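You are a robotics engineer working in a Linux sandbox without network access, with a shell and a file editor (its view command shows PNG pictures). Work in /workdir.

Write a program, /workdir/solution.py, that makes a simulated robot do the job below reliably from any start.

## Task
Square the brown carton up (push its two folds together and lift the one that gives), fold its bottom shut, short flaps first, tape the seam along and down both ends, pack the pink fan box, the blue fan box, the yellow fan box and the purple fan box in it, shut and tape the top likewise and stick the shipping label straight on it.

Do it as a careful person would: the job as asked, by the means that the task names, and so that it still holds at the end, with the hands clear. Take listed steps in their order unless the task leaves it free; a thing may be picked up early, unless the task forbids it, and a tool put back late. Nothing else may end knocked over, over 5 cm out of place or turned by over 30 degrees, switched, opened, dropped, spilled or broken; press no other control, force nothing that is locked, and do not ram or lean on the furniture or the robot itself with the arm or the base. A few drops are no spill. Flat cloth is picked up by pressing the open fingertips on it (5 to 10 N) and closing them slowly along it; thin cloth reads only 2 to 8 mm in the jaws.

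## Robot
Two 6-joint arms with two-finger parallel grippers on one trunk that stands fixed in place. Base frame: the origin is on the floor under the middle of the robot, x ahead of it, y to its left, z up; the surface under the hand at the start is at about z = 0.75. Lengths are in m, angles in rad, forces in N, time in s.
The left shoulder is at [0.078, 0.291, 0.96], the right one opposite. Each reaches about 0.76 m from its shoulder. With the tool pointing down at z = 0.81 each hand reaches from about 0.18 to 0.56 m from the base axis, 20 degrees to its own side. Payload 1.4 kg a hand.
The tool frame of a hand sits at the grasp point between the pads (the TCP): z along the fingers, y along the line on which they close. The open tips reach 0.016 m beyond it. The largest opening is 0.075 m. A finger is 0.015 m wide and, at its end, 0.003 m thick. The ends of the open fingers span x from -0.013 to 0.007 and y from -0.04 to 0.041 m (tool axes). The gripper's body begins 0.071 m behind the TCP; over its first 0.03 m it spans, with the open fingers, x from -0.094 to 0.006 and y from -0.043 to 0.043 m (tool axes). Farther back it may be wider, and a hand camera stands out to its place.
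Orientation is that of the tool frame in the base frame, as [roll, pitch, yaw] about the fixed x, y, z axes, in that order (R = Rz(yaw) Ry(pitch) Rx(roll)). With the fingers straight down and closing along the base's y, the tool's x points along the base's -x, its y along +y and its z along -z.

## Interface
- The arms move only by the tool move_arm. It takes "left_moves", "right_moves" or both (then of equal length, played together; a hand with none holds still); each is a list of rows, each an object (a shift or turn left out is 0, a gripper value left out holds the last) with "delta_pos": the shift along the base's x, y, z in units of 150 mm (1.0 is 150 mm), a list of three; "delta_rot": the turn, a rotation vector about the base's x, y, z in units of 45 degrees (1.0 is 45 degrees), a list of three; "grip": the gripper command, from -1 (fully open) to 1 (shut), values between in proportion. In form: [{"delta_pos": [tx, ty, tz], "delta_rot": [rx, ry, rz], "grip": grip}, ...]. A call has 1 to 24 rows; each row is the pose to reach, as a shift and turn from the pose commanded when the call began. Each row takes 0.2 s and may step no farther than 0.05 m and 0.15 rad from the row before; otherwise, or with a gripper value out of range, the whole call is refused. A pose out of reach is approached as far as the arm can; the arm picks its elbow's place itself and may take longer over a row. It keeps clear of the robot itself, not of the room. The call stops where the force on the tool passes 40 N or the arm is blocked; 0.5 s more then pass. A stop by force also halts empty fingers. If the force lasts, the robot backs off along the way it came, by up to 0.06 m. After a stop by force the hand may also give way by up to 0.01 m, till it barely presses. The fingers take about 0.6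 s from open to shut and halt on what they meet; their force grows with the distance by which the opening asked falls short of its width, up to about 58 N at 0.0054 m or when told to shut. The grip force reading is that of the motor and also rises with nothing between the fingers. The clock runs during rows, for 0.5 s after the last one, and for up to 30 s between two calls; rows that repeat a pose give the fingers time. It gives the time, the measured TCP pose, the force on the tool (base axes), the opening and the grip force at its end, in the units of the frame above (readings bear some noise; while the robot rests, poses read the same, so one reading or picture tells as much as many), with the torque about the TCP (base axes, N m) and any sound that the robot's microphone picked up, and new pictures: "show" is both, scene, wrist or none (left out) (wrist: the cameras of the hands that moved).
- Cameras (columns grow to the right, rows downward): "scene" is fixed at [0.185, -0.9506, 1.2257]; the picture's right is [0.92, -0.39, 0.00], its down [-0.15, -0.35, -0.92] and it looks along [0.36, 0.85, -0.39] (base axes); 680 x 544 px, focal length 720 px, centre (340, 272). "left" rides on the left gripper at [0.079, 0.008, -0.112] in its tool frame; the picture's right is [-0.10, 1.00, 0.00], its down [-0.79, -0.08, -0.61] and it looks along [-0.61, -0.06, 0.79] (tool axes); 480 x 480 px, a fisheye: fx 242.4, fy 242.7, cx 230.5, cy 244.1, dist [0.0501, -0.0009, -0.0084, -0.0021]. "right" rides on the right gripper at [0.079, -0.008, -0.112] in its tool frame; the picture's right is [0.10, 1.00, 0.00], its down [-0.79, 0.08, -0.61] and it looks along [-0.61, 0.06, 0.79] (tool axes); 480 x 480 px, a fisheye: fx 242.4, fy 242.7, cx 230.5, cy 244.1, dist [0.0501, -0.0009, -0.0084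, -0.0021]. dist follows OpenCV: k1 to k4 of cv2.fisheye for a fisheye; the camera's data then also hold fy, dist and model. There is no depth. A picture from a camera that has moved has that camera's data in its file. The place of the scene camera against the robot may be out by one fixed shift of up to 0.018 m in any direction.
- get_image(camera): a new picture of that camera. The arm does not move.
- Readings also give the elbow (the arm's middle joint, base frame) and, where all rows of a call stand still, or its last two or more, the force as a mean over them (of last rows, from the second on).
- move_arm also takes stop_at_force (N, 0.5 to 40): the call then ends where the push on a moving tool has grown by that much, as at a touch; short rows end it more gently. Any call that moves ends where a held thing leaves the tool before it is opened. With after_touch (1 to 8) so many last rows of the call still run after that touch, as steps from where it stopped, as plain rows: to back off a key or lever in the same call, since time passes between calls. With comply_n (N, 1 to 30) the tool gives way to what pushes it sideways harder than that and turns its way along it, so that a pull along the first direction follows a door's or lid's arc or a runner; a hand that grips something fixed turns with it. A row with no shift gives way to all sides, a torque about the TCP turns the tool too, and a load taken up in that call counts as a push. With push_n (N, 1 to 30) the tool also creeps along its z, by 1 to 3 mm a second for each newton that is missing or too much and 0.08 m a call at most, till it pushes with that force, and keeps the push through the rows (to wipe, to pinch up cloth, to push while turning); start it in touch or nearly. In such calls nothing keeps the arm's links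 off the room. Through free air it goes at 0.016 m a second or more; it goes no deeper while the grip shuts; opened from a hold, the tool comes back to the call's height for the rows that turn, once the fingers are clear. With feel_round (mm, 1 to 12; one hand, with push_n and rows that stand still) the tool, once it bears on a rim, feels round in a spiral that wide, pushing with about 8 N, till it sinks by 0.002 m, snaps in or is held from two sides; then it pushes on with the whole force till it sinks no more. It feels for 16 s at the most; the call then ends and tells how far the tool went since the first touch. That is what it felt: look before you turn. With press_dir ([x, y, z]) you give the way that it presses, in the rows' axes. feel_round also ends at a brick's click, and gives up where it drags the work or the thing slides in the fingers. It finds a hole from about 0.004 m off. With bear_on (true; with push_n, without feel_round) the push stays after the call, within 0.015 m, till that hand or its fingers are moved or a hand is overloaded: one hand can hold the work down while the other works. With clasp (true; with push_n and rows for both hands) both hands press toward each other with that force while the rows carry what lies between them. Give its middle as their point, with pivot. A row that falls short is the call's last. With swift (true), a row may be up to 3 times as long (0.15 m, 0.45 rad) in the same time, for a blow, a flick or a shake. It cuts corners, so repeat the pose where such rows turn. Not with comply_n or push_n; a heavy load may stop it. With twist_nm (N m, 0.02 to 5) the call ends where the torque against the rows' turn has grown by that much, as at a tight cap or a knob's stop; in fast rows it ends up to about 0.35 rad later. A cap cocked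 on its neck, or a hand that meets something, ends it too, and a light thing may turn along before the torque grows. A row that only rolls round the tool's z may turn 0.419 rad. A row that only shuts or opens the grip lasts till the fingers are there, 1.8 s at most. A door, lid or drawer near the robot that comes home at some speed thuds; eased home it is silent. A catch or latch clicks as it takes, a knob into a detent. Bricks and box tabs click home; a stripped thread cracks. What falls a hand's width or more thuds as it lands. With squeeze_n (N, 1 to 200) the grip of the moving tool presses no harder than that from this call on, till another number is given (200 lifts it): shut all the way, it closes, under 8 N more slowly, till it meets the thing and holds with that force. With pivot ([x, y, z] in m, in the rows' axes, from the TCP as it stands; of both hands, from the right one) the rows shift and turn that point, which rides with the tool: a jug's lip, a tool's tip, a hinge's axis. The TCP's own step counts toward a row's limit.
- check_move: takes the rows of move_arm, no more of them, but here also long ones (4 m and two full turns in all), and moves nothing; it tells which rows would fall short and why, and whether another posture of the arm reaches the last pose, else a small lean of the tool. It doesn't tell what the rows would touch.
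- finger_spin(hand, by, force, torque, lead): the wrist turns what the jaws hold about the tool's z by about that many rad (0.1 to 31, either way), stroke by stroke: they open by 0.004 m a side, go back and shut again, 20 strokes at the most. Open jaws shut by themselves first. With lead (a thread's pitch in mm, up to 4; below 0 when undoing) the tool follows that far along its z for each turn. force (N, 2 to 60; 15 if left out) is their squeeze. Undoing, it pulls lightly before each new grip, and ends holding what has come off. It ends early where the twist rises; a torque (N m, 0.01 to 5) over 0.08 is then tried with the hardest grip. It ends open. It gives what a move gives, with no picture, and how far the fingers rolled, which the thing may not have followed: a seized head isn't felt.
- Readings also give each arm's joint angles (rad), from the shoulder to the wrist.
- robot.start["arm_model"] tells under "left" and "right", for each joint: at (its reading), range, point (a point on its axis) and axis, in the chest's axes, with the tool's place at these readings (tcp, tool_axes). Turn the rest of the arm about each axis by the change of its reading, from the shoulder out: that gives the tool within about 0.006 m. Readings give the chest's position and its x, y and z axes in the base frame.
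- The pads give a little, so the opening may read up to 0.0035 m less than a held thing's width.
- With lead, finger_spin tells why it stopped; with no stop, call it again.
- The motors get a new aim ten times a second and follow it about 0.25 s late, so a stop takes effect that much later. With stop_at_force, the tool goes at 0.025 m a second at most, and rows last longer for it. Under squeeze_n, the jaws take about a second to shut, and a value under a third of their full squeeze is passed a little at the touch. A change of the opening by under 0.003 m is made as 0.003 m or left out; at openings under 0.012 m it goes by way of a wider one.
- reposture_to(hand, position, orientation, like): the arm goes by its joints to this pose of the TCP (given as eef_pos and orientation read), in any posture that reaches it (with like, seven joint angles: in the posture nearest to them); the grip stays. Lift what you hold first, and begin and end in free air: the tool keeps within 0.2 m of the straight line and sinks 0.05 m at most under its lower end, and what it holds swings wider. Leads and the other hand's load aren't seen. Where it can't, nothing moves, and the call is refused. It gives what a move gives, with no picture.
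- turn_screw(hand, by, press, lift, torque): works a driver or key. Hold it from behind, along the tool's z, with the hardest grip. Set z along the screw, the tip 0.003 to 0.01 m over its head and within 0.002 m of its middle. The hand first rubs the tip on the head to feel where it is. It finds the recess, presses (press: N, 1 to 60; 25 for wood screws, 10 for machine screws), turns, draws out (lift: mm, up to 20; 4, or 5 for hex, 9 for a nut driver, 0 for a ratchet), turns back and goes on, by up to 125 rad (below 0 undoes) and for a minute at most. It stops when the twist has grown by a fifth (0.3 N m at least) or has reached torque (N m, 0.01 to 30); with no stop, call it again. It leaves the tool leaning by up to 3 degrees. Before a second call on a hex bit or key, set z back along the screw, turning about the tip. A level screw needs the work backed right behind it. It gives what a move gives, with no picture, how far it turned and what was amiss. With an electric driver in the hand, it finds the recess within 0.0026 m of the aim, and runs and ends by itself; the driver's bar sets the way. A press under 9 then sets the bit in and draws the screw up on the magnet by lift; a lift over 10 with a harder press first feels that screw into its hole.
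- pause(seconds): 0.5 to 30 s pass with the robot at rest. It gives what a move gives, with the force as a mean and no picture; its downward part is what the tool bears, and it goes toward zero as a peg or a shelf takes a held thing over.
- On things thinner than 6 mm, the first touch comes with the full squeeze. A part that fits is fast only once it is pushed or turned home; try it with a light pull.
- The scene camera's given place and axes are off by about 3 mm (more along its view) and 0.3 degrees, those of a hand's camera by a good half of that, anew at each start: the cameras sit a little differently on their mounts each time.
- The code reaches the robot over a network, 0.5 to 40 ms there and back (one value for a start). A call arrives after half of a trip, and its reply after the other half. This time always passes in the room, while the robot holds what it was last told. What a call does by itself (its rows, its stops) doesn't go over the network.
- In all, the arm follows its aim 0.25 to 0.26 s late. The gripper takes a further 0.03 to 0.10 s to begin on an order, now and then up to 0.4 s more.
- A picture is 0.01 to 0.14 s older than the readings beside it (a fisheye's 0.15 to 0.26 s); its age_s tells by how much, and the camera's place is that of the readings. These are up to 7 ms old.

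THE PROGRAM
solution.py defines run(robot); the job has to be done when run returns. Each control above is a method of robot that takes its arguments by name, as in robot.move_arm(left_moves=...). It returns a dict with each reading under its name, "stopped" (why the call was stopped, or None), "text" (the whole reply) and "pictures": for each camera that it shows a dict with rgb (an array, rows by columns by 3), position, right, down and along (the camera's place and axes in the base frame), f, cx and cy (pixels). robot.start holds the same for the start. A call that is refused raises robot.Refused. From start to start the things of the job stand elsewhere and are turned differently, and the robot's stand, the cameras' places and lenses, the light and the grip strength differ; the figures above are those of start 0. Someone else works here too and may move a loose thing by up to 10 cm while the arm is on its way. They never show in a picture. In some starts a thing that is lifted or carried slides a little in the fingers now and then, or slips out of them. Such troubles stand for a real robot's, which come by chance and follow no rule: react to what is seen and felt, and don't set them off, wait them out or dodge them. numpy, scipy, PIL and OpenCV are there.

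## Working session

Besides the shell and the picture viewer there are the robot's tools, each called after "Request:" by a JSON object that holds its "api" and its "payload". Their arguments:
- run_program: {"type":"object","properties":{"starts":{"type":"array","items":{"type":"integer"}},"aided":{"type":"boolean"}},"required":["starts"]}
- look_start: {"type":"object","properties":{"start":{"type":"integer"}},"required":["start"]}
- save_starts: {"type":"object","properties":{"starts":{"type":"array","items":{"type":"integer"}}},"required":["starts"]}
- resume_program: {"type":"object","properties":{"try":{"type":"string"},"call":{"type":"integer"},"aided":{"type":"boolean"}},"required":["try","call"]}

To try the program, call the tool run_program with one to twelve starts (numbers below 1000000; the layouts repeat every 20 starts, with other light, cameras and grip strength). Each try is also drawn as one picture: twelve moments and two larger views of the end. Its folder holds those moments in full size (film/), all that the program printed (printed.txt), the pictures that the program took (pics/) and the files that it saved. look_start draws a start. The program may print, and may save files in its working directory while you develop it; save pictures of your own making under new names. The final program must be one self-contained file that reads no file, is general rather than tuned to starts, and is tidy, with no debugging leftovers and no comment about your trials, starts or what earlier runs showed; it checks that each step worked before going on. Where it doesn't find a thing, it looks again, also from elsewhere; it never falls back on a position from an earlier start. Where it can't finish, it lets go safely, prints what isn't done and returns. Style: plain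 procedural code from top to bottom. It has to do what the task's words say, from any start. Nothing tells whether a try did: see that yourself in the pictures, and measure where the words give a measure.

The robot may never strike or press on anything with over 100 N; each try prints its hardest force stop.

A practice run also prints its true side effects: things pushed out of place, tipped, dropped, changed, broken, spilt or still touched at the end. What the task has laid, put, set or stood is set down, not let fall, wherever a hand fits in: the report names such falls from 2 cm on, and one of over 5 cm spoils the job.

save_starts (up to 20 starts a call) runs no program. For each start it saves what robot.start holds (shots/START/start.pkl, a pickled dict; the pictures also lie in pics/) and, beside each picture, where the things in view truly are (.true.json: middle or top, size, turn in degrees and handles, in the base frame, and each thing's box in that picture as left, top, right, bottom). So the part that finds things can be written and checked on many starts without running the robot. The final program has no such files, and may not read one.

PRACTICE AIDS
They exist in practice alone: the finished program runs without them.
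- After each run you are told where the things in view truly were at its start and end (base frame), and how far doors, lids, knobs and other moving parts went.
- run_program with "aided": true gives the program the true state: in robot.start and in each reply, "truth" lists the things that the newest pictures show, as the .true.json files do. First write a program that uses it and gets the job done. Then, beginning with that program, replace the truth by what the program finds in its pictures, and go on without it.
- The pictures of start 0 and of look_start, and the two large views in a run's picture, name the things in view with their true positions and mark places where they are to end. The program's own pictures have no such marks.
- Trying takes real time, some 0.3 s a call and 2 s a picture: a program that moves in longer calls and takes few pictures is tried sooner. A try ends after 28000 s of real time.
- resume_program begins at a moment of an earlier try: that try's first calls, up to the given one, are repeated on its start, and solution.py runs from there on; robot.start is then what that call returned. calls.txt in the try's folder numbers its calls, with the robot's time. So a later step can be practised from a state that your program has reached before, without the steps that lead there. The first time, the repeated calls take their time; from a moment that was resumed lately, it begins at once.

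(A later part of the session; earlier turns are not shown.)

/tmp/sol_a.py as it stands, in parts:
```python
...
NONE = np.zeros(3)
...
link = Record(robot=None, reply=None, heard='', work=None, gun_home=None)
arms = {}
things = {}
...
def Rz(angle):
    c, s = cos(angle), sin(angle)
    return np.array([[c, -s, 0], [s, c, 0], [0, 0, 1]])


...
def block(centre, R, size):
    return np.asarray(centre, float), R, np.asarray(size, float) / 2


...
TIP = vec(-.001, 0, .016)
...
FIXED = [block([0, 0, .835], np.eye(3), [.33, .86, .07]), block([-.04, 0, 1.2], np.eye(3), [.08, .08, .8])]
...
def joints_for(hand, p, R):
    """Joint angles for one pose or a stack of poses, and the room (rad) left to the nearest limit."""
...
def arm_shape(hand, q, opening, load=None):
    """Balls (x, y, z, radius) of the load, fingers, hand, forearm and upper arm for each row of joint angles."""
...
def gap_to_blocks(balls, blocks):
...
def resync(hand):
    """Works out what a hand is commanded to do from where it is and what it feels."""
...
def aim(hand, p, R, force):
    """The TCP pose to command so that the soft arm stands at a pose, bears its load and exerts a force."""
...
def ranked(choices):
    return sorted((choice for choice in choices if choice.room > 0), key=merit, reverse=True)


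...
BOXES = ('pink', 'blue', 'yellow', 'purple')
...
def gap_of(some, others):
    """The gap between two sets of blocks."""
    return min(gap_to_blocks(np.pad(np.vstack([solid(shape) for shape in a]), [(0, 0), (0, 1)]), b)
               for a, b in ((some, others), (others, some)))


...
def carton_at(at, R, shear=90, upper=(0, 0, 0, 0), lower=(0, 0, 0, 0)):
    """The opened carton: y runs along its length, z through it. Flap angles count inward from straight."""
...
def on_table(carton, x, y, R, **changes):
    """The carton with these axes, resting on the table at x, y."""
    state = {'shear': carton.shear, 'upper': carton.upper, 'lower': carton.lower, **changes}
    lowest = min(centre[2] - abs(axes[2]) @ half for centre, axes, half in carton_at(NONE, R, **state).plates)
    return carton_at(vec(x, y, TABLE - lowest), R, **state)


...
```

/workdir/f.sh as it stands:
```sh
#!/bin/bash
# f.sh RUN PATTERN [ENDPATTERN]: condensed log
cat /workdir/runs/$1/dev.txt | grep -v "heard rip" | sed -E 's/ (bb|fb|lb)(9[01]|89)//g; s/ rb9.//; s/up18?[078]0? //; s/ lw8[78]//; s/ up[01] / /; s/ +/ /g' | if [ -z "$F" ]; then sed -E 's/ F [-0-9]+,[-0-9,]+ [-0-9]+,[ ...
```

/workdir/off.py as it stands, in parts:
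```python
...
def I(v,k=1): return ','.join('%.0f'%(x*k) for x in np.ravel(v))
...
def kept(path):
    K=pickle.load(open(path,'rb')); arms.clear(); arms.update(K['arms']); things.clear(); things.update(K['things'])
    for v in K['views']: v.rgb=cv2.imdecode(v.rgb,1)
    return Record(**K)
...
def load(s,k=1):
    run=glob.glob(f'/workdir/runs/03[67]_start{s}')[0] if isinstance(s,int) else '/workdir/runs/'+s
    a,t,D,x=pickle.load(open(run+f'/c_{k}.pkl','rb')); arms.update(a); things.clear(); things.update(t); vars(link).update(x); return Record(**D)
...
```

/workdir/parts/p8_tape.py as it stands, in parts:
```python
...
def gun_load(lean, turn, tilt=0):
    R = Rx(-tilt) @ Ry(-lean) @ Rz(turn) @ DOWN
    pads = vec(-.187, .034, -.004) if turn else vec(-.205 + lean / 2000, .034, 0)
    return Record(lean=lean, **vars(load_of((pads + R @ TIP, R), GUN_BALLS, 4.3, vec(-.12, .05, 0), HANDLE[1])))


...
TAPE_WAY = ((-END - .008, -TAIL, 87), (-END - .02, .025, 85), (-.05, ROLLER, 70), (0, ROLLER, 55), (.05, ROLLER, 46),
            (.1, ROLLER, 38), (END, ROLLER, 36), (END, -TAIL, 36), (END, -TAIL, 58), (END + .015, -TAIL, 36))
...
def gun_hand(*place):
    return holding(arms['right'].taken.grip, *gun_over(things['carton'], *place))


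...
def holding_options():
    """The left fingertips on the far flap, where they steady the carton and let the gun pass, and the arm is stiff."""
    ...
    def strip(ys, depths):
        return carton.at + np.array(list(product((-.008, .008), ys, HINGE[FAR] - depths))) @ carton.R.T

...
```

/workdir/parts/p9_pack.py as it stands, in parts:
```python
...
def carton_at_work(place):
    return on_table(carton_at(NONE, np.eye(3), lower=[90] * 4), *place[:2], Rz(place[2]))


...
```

```bash
cd /workdir; cat > e6.py <<'E'
from off import *
import glob,os
for d in sorted(glob.glob('runs/0[5-7]*')):
    ks=sorted(glob.glob(d+'/k*_label.pkl'))
    if len(ks)<2: continue
    plan=[l for l in open(d+'/dev.txt') if ' plan (' in l][0].split(' plan ')[1].strip()
    try: L=pickle.load(open(d+'/log.pkl','rb'))
    except Exception: print(d[5:],plan,'nolog'); continue
    n=int(ks[1].split('/k')[-1][:4])
    out=[]
    for r in L:
        if n<r['call']<=n+8:
            l=[t for t in r.get('truth') or [] if t['name']=='shipping label']
            if l: out.append(I(np.array(l[0]['foot_top_z'])-.85,1000))
    print(d[5:],plan[:16],' '.join(out),'real %.0f'%(os.path.getmtime(ks[2])-os.path.getmtime(ks[1])) if len(ks)>2 else '', 'before %.0f'%(os.path.getmtime(ks[1])-os.path.getmtime(ks[0])))
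E
python3 e6.py; ls -l --time-style=full-iso runs/072_start161/k08[3-9]* runs/072_start161/k09* | awk '{print $7,$9}' | cut -c1-8,38-
```

```text
064_start3 (30, -1) 25 20 5,5 5,5  before 99
065_start20 (15, -1) 25 20 4 7,44 5,19 5,16 5,5 5,5 5,5 5,5 5,5 real 79 before 28
065_start24 (30, -1) 20 20 4 7,44 5,20 5,17 5,5 5,5 5,5 5,5 5,5 real 82 before 28
065_start26 (30, -1) 10 20 4 9,44 5,18 5,19 5,6 5,6 5,6 5,6 5,6 real 79 before 31
065_start29 (15, -1) 35 20 4 5,41 4,18 5,16 5,7 5,7 5,7 5,7 5,7 real 80 before 32
065_start32 (30, -1) 5 20 37 8,44 4,19 4,16 4,5 4,5 4,5 4,5 4,5 real 79 before 30
066_start102 (45, -1) 10 25 4 6,51 5,23 4,18 4,5 4,5 4,5 4,5 4,5 real 67 before 30
066_start105 (30, -1) 5 20 39 9,44 5,20 5,17 5,7 5,7 5,7 5,7 5,7 real 61 before 27
066_start107 (30, -1) 5 20 44 9,47 4,22 4,18 4,7 4,7 4,7 4,7 4,7 real 74 before 25
066_start118 (15, -1) 35 20 452,-137,856 26 nolog
068_start128 (15, -1) 20 20 4 5,43 5,18 5,15 5,5 5,5 5,5 5,5 5,5 real 156 before 29
068_start130 (30, -1) 20 20 3 9,46 5,20 5,16 5,7 5,7 5,7 5,7 5,7 real 73 before 29
068_start133 (15, -1) 10 20 4 12,46 5,20 5,18 5,7 5,7 5,7 5,7 5,7 real 87 before 32
068_start137 (15, -1) 15 20 4 9,47 5,21 5,19 5,7 5,7 5,7 5,7 5,7 real 81 before 37
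068_start139 (30, -1) 10 20 4 9,45 5,21 5,18 5,6 5,6 5,6 5,6 5,6 real 79 before 46
069_start126 (30, -1) 15 20 3 13,47 5,27 5,21 5,5 5,5 5,5 5,5 5,5 real 111 before 39
072_start160 (30, -1) 20 20 433,-138,856 20 nolog
072_start161 (45, -1) 15 25 4 6,51 4,22 4,16 4,6 4,6 4,6 4,6 4,6 real 1334 before 48
072_start162 (45, -1) 25 25 4 6,50 5,23 4,17 5,5 5,5 5,5 5,5 5,5 real 115 before 51
072_start164 (15, -1) 20 20 3 8,44 5,21 5,19 5,5 5,5 5,5 5,5 5,5 real 233 before 49
072_start167 (30, -1) 5 20 43 7,43 5,19 5,16 4,5 4,5 4,5 4,5 4,5 real 134 before 48
072_start174 (30, -1) 15 20 3 6,42 5,21 5,17 5,7 5,7 5,7 5,7 5,7 real 116 before 41
072_start176 (-30, 1) 45 40 4 9,77 4,29 4,22 5,5 5,5 5,5 5,5 5,5 real 112 before 50
13:26:44k0833_gun.pkl
13:26:55k0837_label.pkl
13:27:44k0851_label.pkl
13:48:26k0873_carton.pkl
13:48:39k0874_gun.pkl
13:49:04k0876_gun.pkl
13:49:58k0880_label.pkl
13:50:23k0882_label.pkl
13:53:50k0898_carton.pkl
13:54:02k0899_gun.pkl
13:54:29k0901_gun.pkl
13:55:39k0905_label.pkl
13:56:07k0907_label.pkl
14:00:13k0923_carton.pkl
14:00:29k0924_gun.pkl
14:00:56k0926_gun.pkl
```

```bash
cd /workdir; grep -h "^#[0-9]* 13[67],-20,36,0,0 " runs/07[0-2]*/dev.txt | awk '{printf "%s ", $NF}'; echo; echo; grep -h "^#[0-9]* 13[67],-20,36,-6,0 " runs/07[0-2]*/dev.txt | awk '{printf "%s ", $NF}'; echo; echo; F=1 W=170 ./f.sh 072_start171 "== 7" TROUBLE | tail -22
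```

```text
-1,-1,-3 -1,1,-4 -0,-0,-3 -2,2,-4 -0,1,-4 -0,1,-4 -1,1,-4 0,0,-3 0,0,-4 -0,3,-5 0,1,-5 -0,0,-3 -0,1,-4 0,1,-3 -0,2,-4 -1,2,-3 1,0,-4 0,1,-4 -0,2,-4 -0,1,-4 0,0,-4 

-3,5,-5 -4,4,-5 -4,3,-4 -2,5,-5 -3,5,-4 -2,5,-5 -4,4,-5 -5,5,1 -3,6,-5 -3,7,-4 -4,6,-3 -4,4,-3 0,1,-4 -4,5,-4 -4,4,-3 -5,4,-4 -4,3,-4 -3,6,-3 -2,5,-5 -4,6,-2 

#230 == 7 seal t=493
#238 seen 393,-159,887 y41 s87 90,90,90,90 0.98 C 401,-162,886 y41/0 lb93 rb100 F 2,1,15 -1,1,-1
#242 again gun 1 0.77 -3,-5,0
#244 pick gun -0,-1,0 -0,-0,1 38
#251 lean 14 13,-3,0 0.94 h-1,8,-5
#252 -145,-52,87,0,0 h-1,9,-5 d10,-5,3 d-1,1,2 C 400,-162,886 y41/0 lb93 rb100 F 0,1,15 -0,-0,-3
#253 -136,-52,87,0,0 h-0,10,-4 d11,-5,3 d-0,0,1 C 400,-162,886 y41/0 lb93 rb100 F 2,1,15 2,0,-4
#254 -136,-52,87,6,0 h-1,8,-4 d11,-5,3 d-1,1,1 C 400,-162,886 y41/0 lb93 rb100 F 1,2,16 5,-5,-4
#255 -136,-12,87,6,-0 h-2,8,-4 d11,-5,3 d-1,1,-4 C 400,-162,886 y41/0 lb93 rb100 F 2,1,16 2,-5,-6
#256 STOP stopped in row 24 (right hand): the arm was blocked; the commanded pose is now the measured one
#258 -112,12,70,0,3 h-1,6,-5 d10,-5,3 d-1,-1,-2 C 404,-164,886 y41/0 lb93 rb100 F 1,1,16 0,-0,-3
#259 -102,12,73,0,9 h1,7,-5 d11,-6,3 d-3,0,-5 C 403,-164,886 y41/0 lb93 rb100 F 2,1,16 0,0,2
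#259 hold ('10', -140, 60, 30, '85') 35
#260 off d0,2,-10 d-3,1,-5 C 403,-164,886 y41/0 lb93 rb100 F 1,-1,2 0,0,3
#266 116,12,38,0,7 h3,3,-2 d-4,1,1 d1,5,-4 C 404,-164,886 y41/0 lb93 rb100 F 1,-1,14 0,0,-3
#267 140,-20,36,0,0 h3,1,-1 d-3,2,1 d2,-3,15 C 404,-164,886 y41/0 lb92 rb100 F -0,0,14 1,-1,-5
#268 136,-20,36,0,0 h3,0,-1 d-3,1,1 d2,0,14 C 404,-164,886 y41/0 lb92 rb100 F -0,0,15 -0,1,-4
#269 heard snap
#269 136,-20,36,-6,0 h4,1,-3 d-5,1,1 d-7,-32,8 C 404,-164,886 y41/0 lb92 rb100 F -0,-0,15 0,1,-4
#270 TROUBLE the gun is off its way seal:1880 tape_seam:1836 roll_on_end:1792 roll:1781
```

```bash
cd /workdir; cat parts/p9_pack.py
```

```text
# ---------------------------------------------------------------- the fan boxes

BOX_BALLS = np.array([(x, y, 0, .02) for x in (-.045, -.015, .015, .045) for y in (-.008, .008)])
BERTHS = ((-.052, -.056, 0), (.015, -.042, 0), (.042, .012, 0), (-.043, -.044, BOX[2]))
WORK_PLACES = ((.4, -.16, 38), (.42, -.16, 40), (.385, -.16, 35), (.37, -.16, 32), (.39, -.11, 39), (.39, -.08, 44), (.37, -.05, 49))


def box_load(lean, turn):
    return load_of((Rz(turn) @ [-.014, 0, .006], Rz(turn) @ Ry(-lean) @ DOWN), BOX_BALLS, .5, NONE, BOX[1])


BOX_GRIPS = [(hand, box_load(lean, turn)) for hand, lean, turn in product(HANDS, (0, 15, 30, 45), (0, 180))]


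def box_spots(blocks, rate=lambda box: .012):
    """The free spots for a box, each with the room that a function gives it."""
    spots = []
    for x, y, angle in product(np.arange(.22, .6, .025), np.arange(-.1, .45, .025), range(0, 180, 30)):
        spot = box_at(x, y, angle)
        room = room_for(spot, blocks + [shifted(FIXED[0], -.05 * UP)]) - .01
        if room > 0:
            room = min(room, rate(spot))
            spots += [Record(**vars(box_at(x, y, angle + turn)), room=room, bonus=(y - x) / 50) for turn in (0, 180)]
    return spots


def box_grasps(box, blocks):
    return ranked(grasp_option(hand, load, [box], blocks, AROUND_BOX) for hand, load in BOX_GRIPS)


def moving_options(name, spots, later=()):
    """Ways to take a box to one of these spots, best to one where some later blocks leave room to grip it again."""
    blocks, options = obstacles(name), []
    for spot, grasp in product(ranked(spots), box_grasps(things[name], blocks)):
        choice = grasp_option(grasp.hand, grasp.grip, [things[name], spot], blocks, AROUND_BOX)
        if choice.room > 0:
            choice.name, choice.room = name, min(choice.room, spot.room) - .004
            choice.bonus = spot.bonus - .02 * (gap_to_blocks(choice.balls[2:], later).min() < .015)
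        options += ranked([choice])
        if len(options) > 200:
            break
    return options


def dragging_options(name):
    """Fingertips on a box's top that draw it toward the free room on the left."""
    box, blocks = things[name], obstacles(name)
    for swerve, length in product((0, -25, 25, -50, 50), (.08, .04)):
        pull = length * Rz(heading(vec(.28, .23, 0) - box.at) + swerve)[:, 0]
        tip = box.at + BOX[2] / 2 * UP - box.R[:, 1] * (box.R[:, 1] @ unit(pull)) * .008
        free = min(room_for(box_at(*box.place + pull * share), blocks) for share in (.5, 1))
        for hand, turn, lean, twist in product(HANDS, (0, -45, 45), (30, 38), (0, -60, 60, -105, 105)) if free > 0 else ():
            R = Rz(heading(box.at - SHOULDER[hand]) + turn) @ Ry(-lean) @ Rz(twist) @ DOWN
            choice = option(hand, [(p, R) for p in (tip + .03 * UP, tip, tip + pull, tip + pull + .03 * UP)], blocks,
                            name=name, bonus=length * cos(swerve) / 4, way=unit(pull))
            choice.room = min(choice.room, free)
            yield choice


def drag(choice):
    name, hand, (above, start, end, off) = choice.name, choice.hand, choice.poses
    before = things[name]
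    rest(OTHER[hand])
    travel(hand, above, opening=.002)
    settle(hand)
    if np.linalg.norm(find_again(name, hand).at - before.at) < .01:
        force = 2.5 * choice.way - 5 * UP
        for goal in (start, (*start, -5 * UP), (*start, force), (*end, force)):
            move(.006, **{hand: goal})
        say('drag', name, I(choice.room, 1000), I(end[0] - start[0], 1000), I(pose(hand)[0] - end[0], 1000))  # dev
        things[name] = box_at(*before.place + (pose(hand)[0] - start[0]) * [1, 1, 0])
        move(.015, **{hand: [pose(hand), off]})
        find_again(name, hand)


def move_box(choice):
    rest(OTHER[choice.hand])
    relocate(choice.name, choice)


def shift_box(name, spots):
    """Takes a box to one of these spots. If it cannot be gripped, it is drawn nearer or a neighbour makes way."""
    options = moving_options(name, spots)
    drags = [] if options else ranked(dragging_options(name))
    if drags:
        drag(drags[0])
    else:
        zone = [block(things[name].at, things[name].R, BOX + .16)]
        for other in () if options else BOXES[BOXES.index(name) + 1:]:
            if gap_of(things[other].blocks, zone) < 0:
                options += moving_options(other, box_spots(obstacles(other) + zone))
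        move_box(best_of(options, 'reach the %s box' % name))


def splay_near_flap():
    """Bends the near flap out of the way of the hand's camera, while the left hand holds the carton by the far flap."""
    carton, blocks = things['carton'], obstacles('carton')
    centre, axes, _ = carton.plates[4 + 2 * FAR]
    pinches = []
    for along, pitch in product((.02, .04, .06), (-25, -35, -45)):
        at = centre + axes[:, 1] * along, axes @ Rx(pitch) @ Rz(-90) @ DOWN
        pinches.append(option('left', [shifted(at, .06 * UP)] + [at] * 8, blocks, .04, bonus=-along / 10,
                              hold=(along, pitch),  # dev
                              ))
    pulls = [folding_option('right', NEAR, -108, along, (lean, 0), (pitch, pitch), twist, blocks)
             for along, lean, pitch, twist in product((-.02, 0, .02), (8, 0), (0, -15, -30), (180, 150, 120))]
    plan = best_of(pairings(pinches, pulls), 'open the carton wide')
    reach_flaps(plan.left, plan.right)
    set_jaws(squeeze=30, left=0)
    move(.01, left=(*plan.left.poses[1], -6 * UP))
    fold(right=plan.right.poses[2:])
    leave_flaps(plan.right)
    set_flaps({NEAR: -57})
    move(.01, left=plan.left.poses[1])
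    set_jaws(left=.04)
    move(.02, left=plan.left.poses[0])
    see_carton(flaps=(FAR, NEAR))


def packing_grips(name, box):
    return [grasp_option('right', box_load(5, turn), [box], obstacles(name), AROUND_BOX) for turn in (0, 180)]


def box_inside(y, z):
    """A box at y along the carton and z over its floor."""
    carton = things['carton']
    return box_at(*(carton.at + carton.R @ [-.005, y, 0])[:2], carton.angle, TABLE + .008 + BOX[2] / 2 + z)


def inside(y, z):
    box = box_inside(y, z)
    return holding(box_load(5, 0), box.at, box.R)


def in_carton(box):
    return (abs((box.at - things['carton'].at) @ things['carton'].R) < HALF).all()


def stow(name, first, last, floor):
    """Lowers a box into the carton at one place along it, and slides it on to another, pushing its neighbours along."""
    move(.015, right=inside(first, floor + .008))
    settle('right')
    if not still_holds('right'):
        return False
    move(.006, right=[inside(last, floor + .008), inside(last, floor - .003)])
    lag('in')  # dev
    release('right', box_inside(last, floor), BOX[1] + .007)
    move(.015, right=[inside(last, floor + .03), inside(first, .135)])
    return in_carton(find_again(name, 'right'))


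def pack(name, berth):
    """Packs a box with the right hand, after it has been moved to where that hand can take it."""
    def rate(box):
        return max(choice.room for choice in packing_grips(name, box))

    for tries in attempts('pack the %s box' % name, 12):
        handy = rate(things[name]) > .003
        if in_carton(things[name]) and (tries > 6 or not handy):
            break
        if not handy:
            shift_box(name, box_spots(obstacles(name), rate))
            continue
        rest('left')
        if fetch(name, ranked(packing_grips(name, things[name]))[0], inside(berth[0], .135)) and stow(name, *berth):
            break
    del things[name]


def close_up_row():
    """Pushes the boxes on the floor together, which leaves room to crease the left flap."""
    travel('right', inside(.05, .135), opening=.002)
    move(.015, right=inside(.07, .03))
    move(.008, right=[inside(.07, 0), inside(.038, 0), inside(.06, .01)])
    move(.015, right=inside(.04, .135))


def pack_boxes():
    for name, berth in zip(BOXES, BERTHS):
        if name in things:
            pack(name, berth)
            if name == BOXES[-2]:
                close_up_row()


def carton_at_work(place):
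    return on_table(carton_at(NONE, np.eye(3), lower=[90] * 4), *place[:2], Rz(place[2]))


def clear_boxes():
    """Moves the boxes that lie in the reserved room or would be shut in behind the carton, as far as that can be done now."""
    def shut_in(name):
        return name not in moved and not box_grasps(things[name], obstacles('carton', *BOXES[:BOXES.index(name) + 1]) + walls)

    walls, moved = carton_at_work(link.work).blocks, []
    for _ in range(10):
        gaps = {name: gap_of(things[name].blocks, reserved()) for name in BOXES}
        options = ranked(choice for name, gap in gaps.items() if gap < -.003 or gap < .04 and shut_in(name)
                         for choice in moving_options(name, box_spots(obstacles(name) + reserved()), walls))
        drags = ranked(choice for name, gap in gaps.items() if gap < -.025 and not options
                       for choice in dragging_options(name) if choice.way[1] > .5)
        if options:
            move_box(options[0])
            moved.append(options[0].name)
        elif drags:
            drag(drags[0])
        else:
            break
    rest(*HANDS)


def make_room():
    """Chooses where to work on the carton, and moves the boxes and the gun out of the way."""
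    def room(place):
        fixed = things['label'].blocks + things['leaflet'].blocks
        carton = carton_at_work(place)
        gun = block(carton.at - .14 * carton.R[:, 1], carton.R, [.04, .05, .2])
        return min(gap_of(carton.blocks + [gun], fixed), place[0] - things['table'].near - .09, .03)

    link.work = vec(*max(WORK_PLACES, key=room))
    say('work', I(link.work * [100, 100, 1]), I([gap_of(things[n].blocks, reserved()) for n in BOXES + ('gun',)], 1000))  # dev
    clear_boxes()
    for _ in attempts('move the gun aside'):
        gun = things['gun']
        if max(choice.room for choice in squaring_options(things['carton'], 'right', gun.blocks)) > .008:
            return
        move_gun(parking_spot(gun, gun.place + list(product((-.03, 0, .03), (-.03, -.05, -.07), (-20, -10, 0))), []))


def ready_table():
    ready_gun()
    clear_boxes()
```

```bash
cd /workdir; cat e5.py; grep -n "work \|!!\|TROUBLE\|STOP\|==" runs/072_start163/dev.txt | cut -c1-210 | head -30; for d in runs/0[4-7]*start*; do n=${d##*start}; n=${n%%_*}; if [ $((n%20)) = 3 ]; then echo $d $(grep -h " work " $d/dev.txt | cut -d' ' -f3) $(grep -h "==" $d/dev.txt | tail -1) $(grep -c TROUBLE $d/dev.txt); fi; done
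```

```text
from off import *
run='072_start171'; L=pickle.load(open(f'runs/{run}/log.pkl','rb'))
for k,r in enumerate(L):
    if r['stopped']:
        f=[f for f in sorted(glob.glob(f'runs/{run}/k*inhand.pkl')) if int(f.split('/k')[-1][:4])<=r['call']][-1]; K=kept(f)
        h='left' if 'left' in r['stopped'] else 'right'; link.reply=r; q=strained(h)[0]; p,R=pose(h); o=''
        if h=='right':
            t,Rt=aim(h,p,R,NONE); arms[h].load=None; t0,R0=aim(h,p,R,NONE); o=I(t-t0,1000)+' rot %.2f'%np.linalg.norm(turn_of(Rt@R0.T))
        print(r['call'],r['stopped'][11:50],I(r[h+'_eef_pos'],1000),q,r[h+'_force'],o,'moved',I(np.array(r[h+'_eef_pos'])-L[k-1].get(h+'_eef_pos',NONE),1000))
1:#0 == 0 survey t=0
2:#49 == 1 make_room t=128
3:#49 work 37,-5,49 14,92,69,-41,-30
12:#87 == 2 square_up t=188
27:#119 == 3 ready_table t=256
32:#136 == 4 stand_up t=292
41:#155 == 5 short_bottom t=331
64:#200 == 6 fold_long_flaps t=420
84:#225 == 7 seal t=458
103:#263 !! right hand o  arm can: row 8 (row 8: the arm would meet the robot's body; short by 0.006 m and 0.0 rad)
104:#264 TROUBLE the gun is off its way seal:1880 tape_seam:1835 roll:1781
105:#269 !! right hand o  arm can: row 1 (row 1: the arm would meet the robot's body; short by 0.006 m and 0.0 rad)
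153:#360 !! right hand o rm can: row 11 (row 11: the arm would meet the robot's body; short by 0.008 m and 0.0 rad)
155:#362 !! right hand o  arm can: row 1 (row 1: the arm would meet the robot's body; short by 0.003 m and 0.0 rad)
164:#369 !! right hand o  can: row 16 (row 16: the arm would meet the robot's body; short by 0.007 m and 0.035 rad)
166:#372 !! right hand o rm can: row 1 (row 1: the arm would meet the robot's body; short by 0.013 m and 0.017 rad)
174:#398 == 8 flip t=829
192:#440 == 9 splay_near_flap t=924
204:#466 == 10 pack_boxes t=966
237:#636 == 11 shut_top t=1297
274:#693 == 12 seal t=1396
293:#730 !! right hand o  arm can: row 9 (row 9: the arm would meet the robot's body; short by 0.009 m and 0.0 rad)
294:#731 TROUBLE the gun is off its way seal:1880 tape_seam:1835 roll:1781
295:#736 !! right hand o  arm can: row 1 (row 1: the arm would meet the robot's body; short by 0.009 m and 0.0 rad)
296:#739 !! right hand o rm can: row 1 (row 1: the arm would meet the robot's body; short by 0.003 m and 0.017 rad)
340:#826 !! right hand o  arm can: row 8 (row 8: the arm would meet the robot's body; short by 0.005 m and 0.0 rad)
341:#827 TROUBLE the gun is off its way seal:1880 tape_seam:1835 roll:1781
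342:#832 !! right hand o  arm can: row 1 (row 1: the arm would meet the robot's body; short by 0.008 m and 0.0 rad)
386:#921 !! right hand o  arm can: row 8 (row 8: the arm would meet the robot's body; short by 0.007 m and 0.0 rad)
387:#922 TROUBLE the gun is off its way seal:1880 tape_seam:1835 roll:1781
runs/059_start3 39,-8,42 #528 == 13 shut_top t=1053 0
runs/060_start3 39,-8,42 #535 == 13 shut_top t=1068 0
runs/061_start3 #627 == 16 lay_gun_down t=1247 0
runs/062_start3 #640 == 17 exp t=1278 0
runs/063_start3 #678 == 18 exp2 t=1334 0
runs/064_start3 #678 == 18 exp2 t=1334 0
runs/069_start123 39,-8,42 #649 == 12 seal t=1257 3
runs/072_start163 37,-5,49 #693 == 12 seal t=1396 4
```

```bash
cd /workdir; F=1 W=150 ./f.sh 072_start163 "== 7" "== 8" | grep -v "^#[0-9]* \(-1\|again\|pick\|off\)" | head -24; cat > e7.py <<'E'
from off import *
run='072_start163'; L=pickle.load(open(f'runs/{run}/log.pkl','rb'))
for k,r in enumerate(L):
    if "robot's body" in r.get('text',''):
        f=[f for f in sorted(glob.glob(f'runs/{run}/k*inhand.pkl')) if int(f.split('/k')[-1][:4])<=r['call']][-1]; K=kept(f)
        link.reply=r; h='right'; resync(h); t,R=arms[h].sent; q=joints_for(h,t+R@TIP,R)[0]; B=arm_shape(h,q,.022)[0][:-2]
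        g=[gap_to_blocks(B[:,None],[b]) for b in FIXED]; n=g[0].argmin()
        print(r['call'],I(t,1000),q,'plat %.0f'%(g[0].min()*1000),n-len(B)-2,I(B[n],1000),'pillar %.0f'%(g[1].min()*1000), I(B[g[1].argmin()],1000))
E
python3 e7.py
```

```text
#225 == 7 seal t=458
#233 seen 364,-51,887 y50 s89 90,90,90,90 0.98 C 370,-54,886 y50/0 lb95 F 0,1,16 -0,0,-0
#248 lean 20 19,0,-0 0.99 h-3,0,3
#255 hold ('-20', -131, 52, 30, '78') 31
#262 116,12,38,0,7 h1,-0,1 d2,-3,1 d-2,-6,-4 C 369,-54,886 y50/0 lb94 F 0,0,14 1,-1,2
#263 !! right hand o arm can: row 8 (row 8: the arm would meet the robot's body; short by 0.006 m and 0.0 rad)
#264 TROUBLE the gun is off its way seal:1880 tape_seam:1835 roll:1781
#269 !! right hand o arm can: row 1 (row 1: the arm would meet the robot's body; short by 0.006 m and 0.0 rad)
#273 heard snap
#278 down gun 217,-565,31 1,-1,3 0,-0,-3
#291 seen 365,-52,887 y50 s89 97,90,95,90 0.88 C 370,-54,886 y50/0 lb94 F -1,0,-0 0,1,-0
#298 fold left (0.02, (25, 8), (-30, -36), -90) 95
#299 fold right (0.01, (42, 42), (-30, -30), 150) 63
#304 0 100 d-1,2,-1 d10,3,24 C 374,-49,886 y50/0 lb94 F -2,2,0 -1,-1,6
#305 0 100 d-1,1,-0 d11,3,24 C 374,-49,886 y50/0 lb94 F -1,0,0 -1,-1,8
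#306 0 100 d-0,0,-0 d10,3,24 C 374,-49,886 y50/0 lb94 F -0,-0,0 -2,-2,7
#307 0 100 d-0,0,-0 d10,3,24 C 374,-49,886 y50/0 lb94 F -0,-0,0 -1,-2,6
#308 0 100 d-0,0,0 d10,3,24 C 374,-49,886 y50/0 lb94 F 0,-0,0 -1,-2,7
#309 0 100 d-0,0,-0 d10,3,24 C 374,-49,886 y50/0 lb94 F -1,2,-0 -0,-2,6
#310 0 100 d0,-0,1 d10,4,24 C 374,-49,886 y50/0 lb94 F -0,0,2 -1,-1,6
#312 0 100 d-4,-3,5 d-2,3,-2 C 370,-53,886 y50/0 lb94 F -1,1,16 -1,-0,0
#313 0 100 d-4,-3,5 d-2,2,-2 C 370,-53,886 y50/0 lb94 F -1,1,17 -0,0,0
#314 0 100 d-5,-3,5 d-2,2,-1 C 370,-53,886 y50/0 lb94 F -1,0,16 0,-1,1
#315 0 100 d-5,-3,4 d-1,2,-1 C 370,-53,886 y50/0 lb94 F -1,-0,16 -1,-0,0
263 172,120,1129 [ 1.675  0.055  1.824  0.007 -1.031 -0.592] plat 96 -3 58,-278,1004,38 pillar -7 30,-15,1206,37
269 180,106,1129 [ 1.671  0.052  1.826  0.043 -1.101 -0.595] plat 96 -3 58,-278,1004,38 pillar -5 32,-16,1207,37
360 173,130,1111 [ 1.673  0.081  1.943 -0.256 -1.012 -0.721] plat 96 -3 58,-277,1004,38 pillar -6 31,-14,1170,37
362 178,126,1112 [ 1.667  0.078  1.944 -0.259 -1.033 -0.725] plat 96 -3 58,-277,1004,38 pillar -4 33,-14,1171,37
369 175,130,1065 [ 1.668  0.128  2.096 -0.495 -1.008 -0.699] plat 96 -3 58,-274,1004,38 pillar -5 32,-16,1121,37
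372 174,129,1067 [ 1.671  0.125  2.095 -0.497 -1.014 -0.698] plat 96 -3 57,-275,1004,38 pillar -5 32,-17,1121,37
730 171,135,1036 [ 1.674  0.193  2.139 -0.582 -0.998 -0.717] plat 95 -3 57,-272,1003,38 pillar -7 30,-12,1093,37
736 175,131,1042 [ 1.673  0.19   2.133 -0.597 -1.036 -0.724] plat 95 -3 57,-272,1003,38 pillar -7 30,-12,1096,37
739 177,127,1040 [ 1.67   0.19   2.133 -0.573 -1.048 -0.737] plat 95 -3 57,-272,1003,38 pillar -6 31,-12,1096,37
826 172,130,1039 [ 1.673  0.173  2.134 -0.526 -1.    -0.725] plat 95 -3 57,-273,1003,38 pillar -6 31,-14,1100,37
832 171,133,1048 [ 1.676  0.166  2.125 -0.547 -1.    -0.731] plat 95 -3 57,-273,1003,38 pillar -7 30,-14,1104,37
921 170,134,1041 [ 1.677  0.175  2.149 -0.593 -0.99  -0.716] plat 95 -3 57,-273,1003,38 pillar -7 30,-16,1096,37
927 176,128,1039 [ 1.67   0.181  2.149 -0.589 -1.027 -0.719] plat 95 -3 57,-272,1003,38 pillar -5 32,-15,1095,37
```

```bash
cd /workdir; cat > e7.py <<'E'
from off import *
run='072_start163'
K=kept(sorted(glob.glob(f'runs/{run}/k*inhand.pkl'))[0]); L=pickle.load(open(f'runs/{run}/log.pkl','rb')); link.reply=L[247]
print('label',things['label'].place,'near',things['table'].near, things['leaflet'].blocks[0][0])
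for n in BOXES: things.pop(n,None)
for place in [(.364,-.051,50),(.37,-.05,49),(.39,-.05,47),(.39,-.04,47),(.38,-.06,44),(.385,-.055,45),(.37,-.07,44),(.35,-.12,38),(.39,-.08,44),(.4,-.03,48),(.41,-.02,50)]:
    o=[]
    for lower in (0,90):
        things['carton']=on_table(carton_at(NONE,np.eye(3),upper=[90]*4,lower=[lower]*4),*place[:2],Rz(place[2]))
        for lean in (14,20):
            arms['right'].load=arms['right'].taken.grip=gun_load(lean,180)
            q0=[]
            for pl in TAPE_WAY[4:]:
                t,R=aim('right',*gun_hand(*pl),NONE); q0.append(joints_for('right',t+R@TIP,R)[0][0])
            h=ranked(holding_options())
            o.append('%.2f/%.2f h%s'%(max(q0[:-1]),q0[-1],I(h[0].room,1000) if h else '-'))
    c=carton_at_work(place); fixed=things['label'].blocks+things['leaflet'].blocks
    gun = block(c.at - .14 * c.R[:, 1], c.R, [.04, .05, .2])
    print(place,*o,'gap',I(gap_of(c.blocks,fixed),1000),I(gap_of([gun],fixed),1000))
E
python3 e7.py
```

```text
label [ 0.536 -0.254 -1.497] near 0.16 [0.756 0.045 0.833]
(0.364, -0.051, 50) 1.69/1.72 h32 1.70/1.72 h31 1.70/1.72 h33 1.70/1.73 h30 gap 70 35
(0.37, -0.05, 49) 1.67/1.70 h31 1.67/1.70 h31 1.67/1.70 h30 1.68/1.70 h26 gap 67 31
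(0.39, -0.05, 47) 1.60/1.63 h19 1.61/1.63 h18 1.60/1.63 h17 1.61/1.63 h7 gap 51 18
(0.39, -0.04, 47) 1.60/1.63 h12 1.60/1.63 h11 1.60/1.63 h9 1.61/1.63 h1 gap 51 27
(0.38, -0.06, 44) 1.61/1.63 h13 1.61/1.63 h12 1.61/1.64 h8 1.61/1.64 h1 gap 57 18
(0.385, -0.055, 45) 1.60/1.63 h13 1.60/1.63 h12 1.60/1.63 h9 1.61/1.63 h0 gap 56 18
(0.37, -0.07, 44) 1.64/1.66 h22 1.64/1.66 h21 1.64/1.66 h20 1.64/1.66 h10 gap 56 15
(0.35, -0.12, 38) 1.65/1.67 h27 1.65/1.67 h25 1.65/1.68 h26 1.65/1.67 h17 gap 29 12
(0.39, -0.08, 44) 1.58/1.61 h23 1.59/1.61 h21 1.59/1.61 h20 1.59/1.62 h10 gap 35 -3
(0.4, -0.03, 48) 1.58/1.61 h9 1.58/1.61 h8 1.58/1.61 h5 1.59/1.61 h1 gap 41 38
(0.41, -0.02, 50) 1.56/1.59 h10 1.57/1.60 h10 1.57/1.59 h7 1.57/1.60 h2 gap 31 42
```

```bash
cd /workdir; sed -i 's/^for place in \[.*\]:/for place in [(.39,-.05,49),(.39,-.05,51),(.395,-.05,49),(.4,-.05,49),(.4,-.045,50),(.395,-.045,53),(.405,-.04,51),(.37,-.16,32),(.365,-.16,36)]:/' e7.py; python3 e7.py
```

```text
label [ 0.536 -0.254 -1.497] near 0.16 [0.756 0.045 0.833]
(0.39, -0.05, 49) 1.61/1.64 h30 1.62/1.65 h29 1.62/1.65 h29 1.62/1.65 h20 gap 51 20
(0.39, -0.05, 51) 1.62/1.66 h32 1.63/1.66 h32 1.63/1.66 h31 1.64/1.66 h31 gap 49 24
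(0.395, -0.05, 49) 1.60/1.63 h29 1.61/1.63 h28 1.60/1.63 h28 1.61/1.64 h18 gap 46 20
(0.4, -0.05, 49) 1.58/1.61 h28 1.59/1.62 h27 1.59/1.62 h26 1.60/1.62 h16 gap 41 20
(0.4, -0.045, 50) 1.59/1.62 h30 1.60/1.63 h29 1.59/1.62 h29 1.60/1.63 h19 gap 41 27
(0.395, -0.045, 53) 1.62/1.65 h31 1.63/1.66 h35 1.62/1.66 h30 1.63/1.66 h30 gap 45 33
(0.405, -0.04, 51) 1.58/1.61 h31 1.59/1.62 h29 1.58/1.62 h30 1.59/1.62 h20 gap 36 34
(0.37, -0.16, 32) 1.54/1.56 h15 1.53/1.56 h10 1.54/1.56 h17 1.54/1.56 h8 gap -5 4
(0.365, -0.16, 36) 1.59/1.62 h30 1.59/1.61 h29 1.60/1.62 h33 1.59/1.62 h31 gap -3 2
```

```bash
cd /workdir; for r in 072_start160 066_start118; do ls -lt --time-style=full-iso runs/$r | head -6 | awk '{print substr($7,1,8),$9}'; cat runs/$r/printed.txt 2>/dev/null | tail -5; done; ls -l --time-style=full-iso runs/072_start161/pics | awk '{print substr($7,1,8),$9}' | grep png | tail -32 | head -14
```

```text
 
14:40:38 dev.txt
14:31:36 printed.txt
13:23:44 k0733_label.pkl
13:23:44 pics
13:22:58 k0720_label.pkl
Trouble: the controller broke the call off; the robot may have moved
Trouble: the controller broke the call off; the robot may have moved
 
09:33:52 dev.txt
09:13:13 printed.txt
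08:59:15 k0804_label.pkl
08:59:15 pics
08:58:49 k0787_label.pkl
Trouble: failed to tape the left end of the seam
Trouble: the controller broke the call off; the robot may have moved
00:00:00 873_scene.png
00:00:00 875_left.png
00:00:00 877_right.png
00:00:00 882_right.png
00:00:00 896_right.png
00:00:00 899_right.png
00:00:00 900_right.png
00:00:00 914_left.png
00:00:00 932_left.png
00:00:00 934_right.png
00:00:00 936_left.png
00:00:00 938_right.png
00:00:00 939_right.png
00:00:00 941_right.png
```

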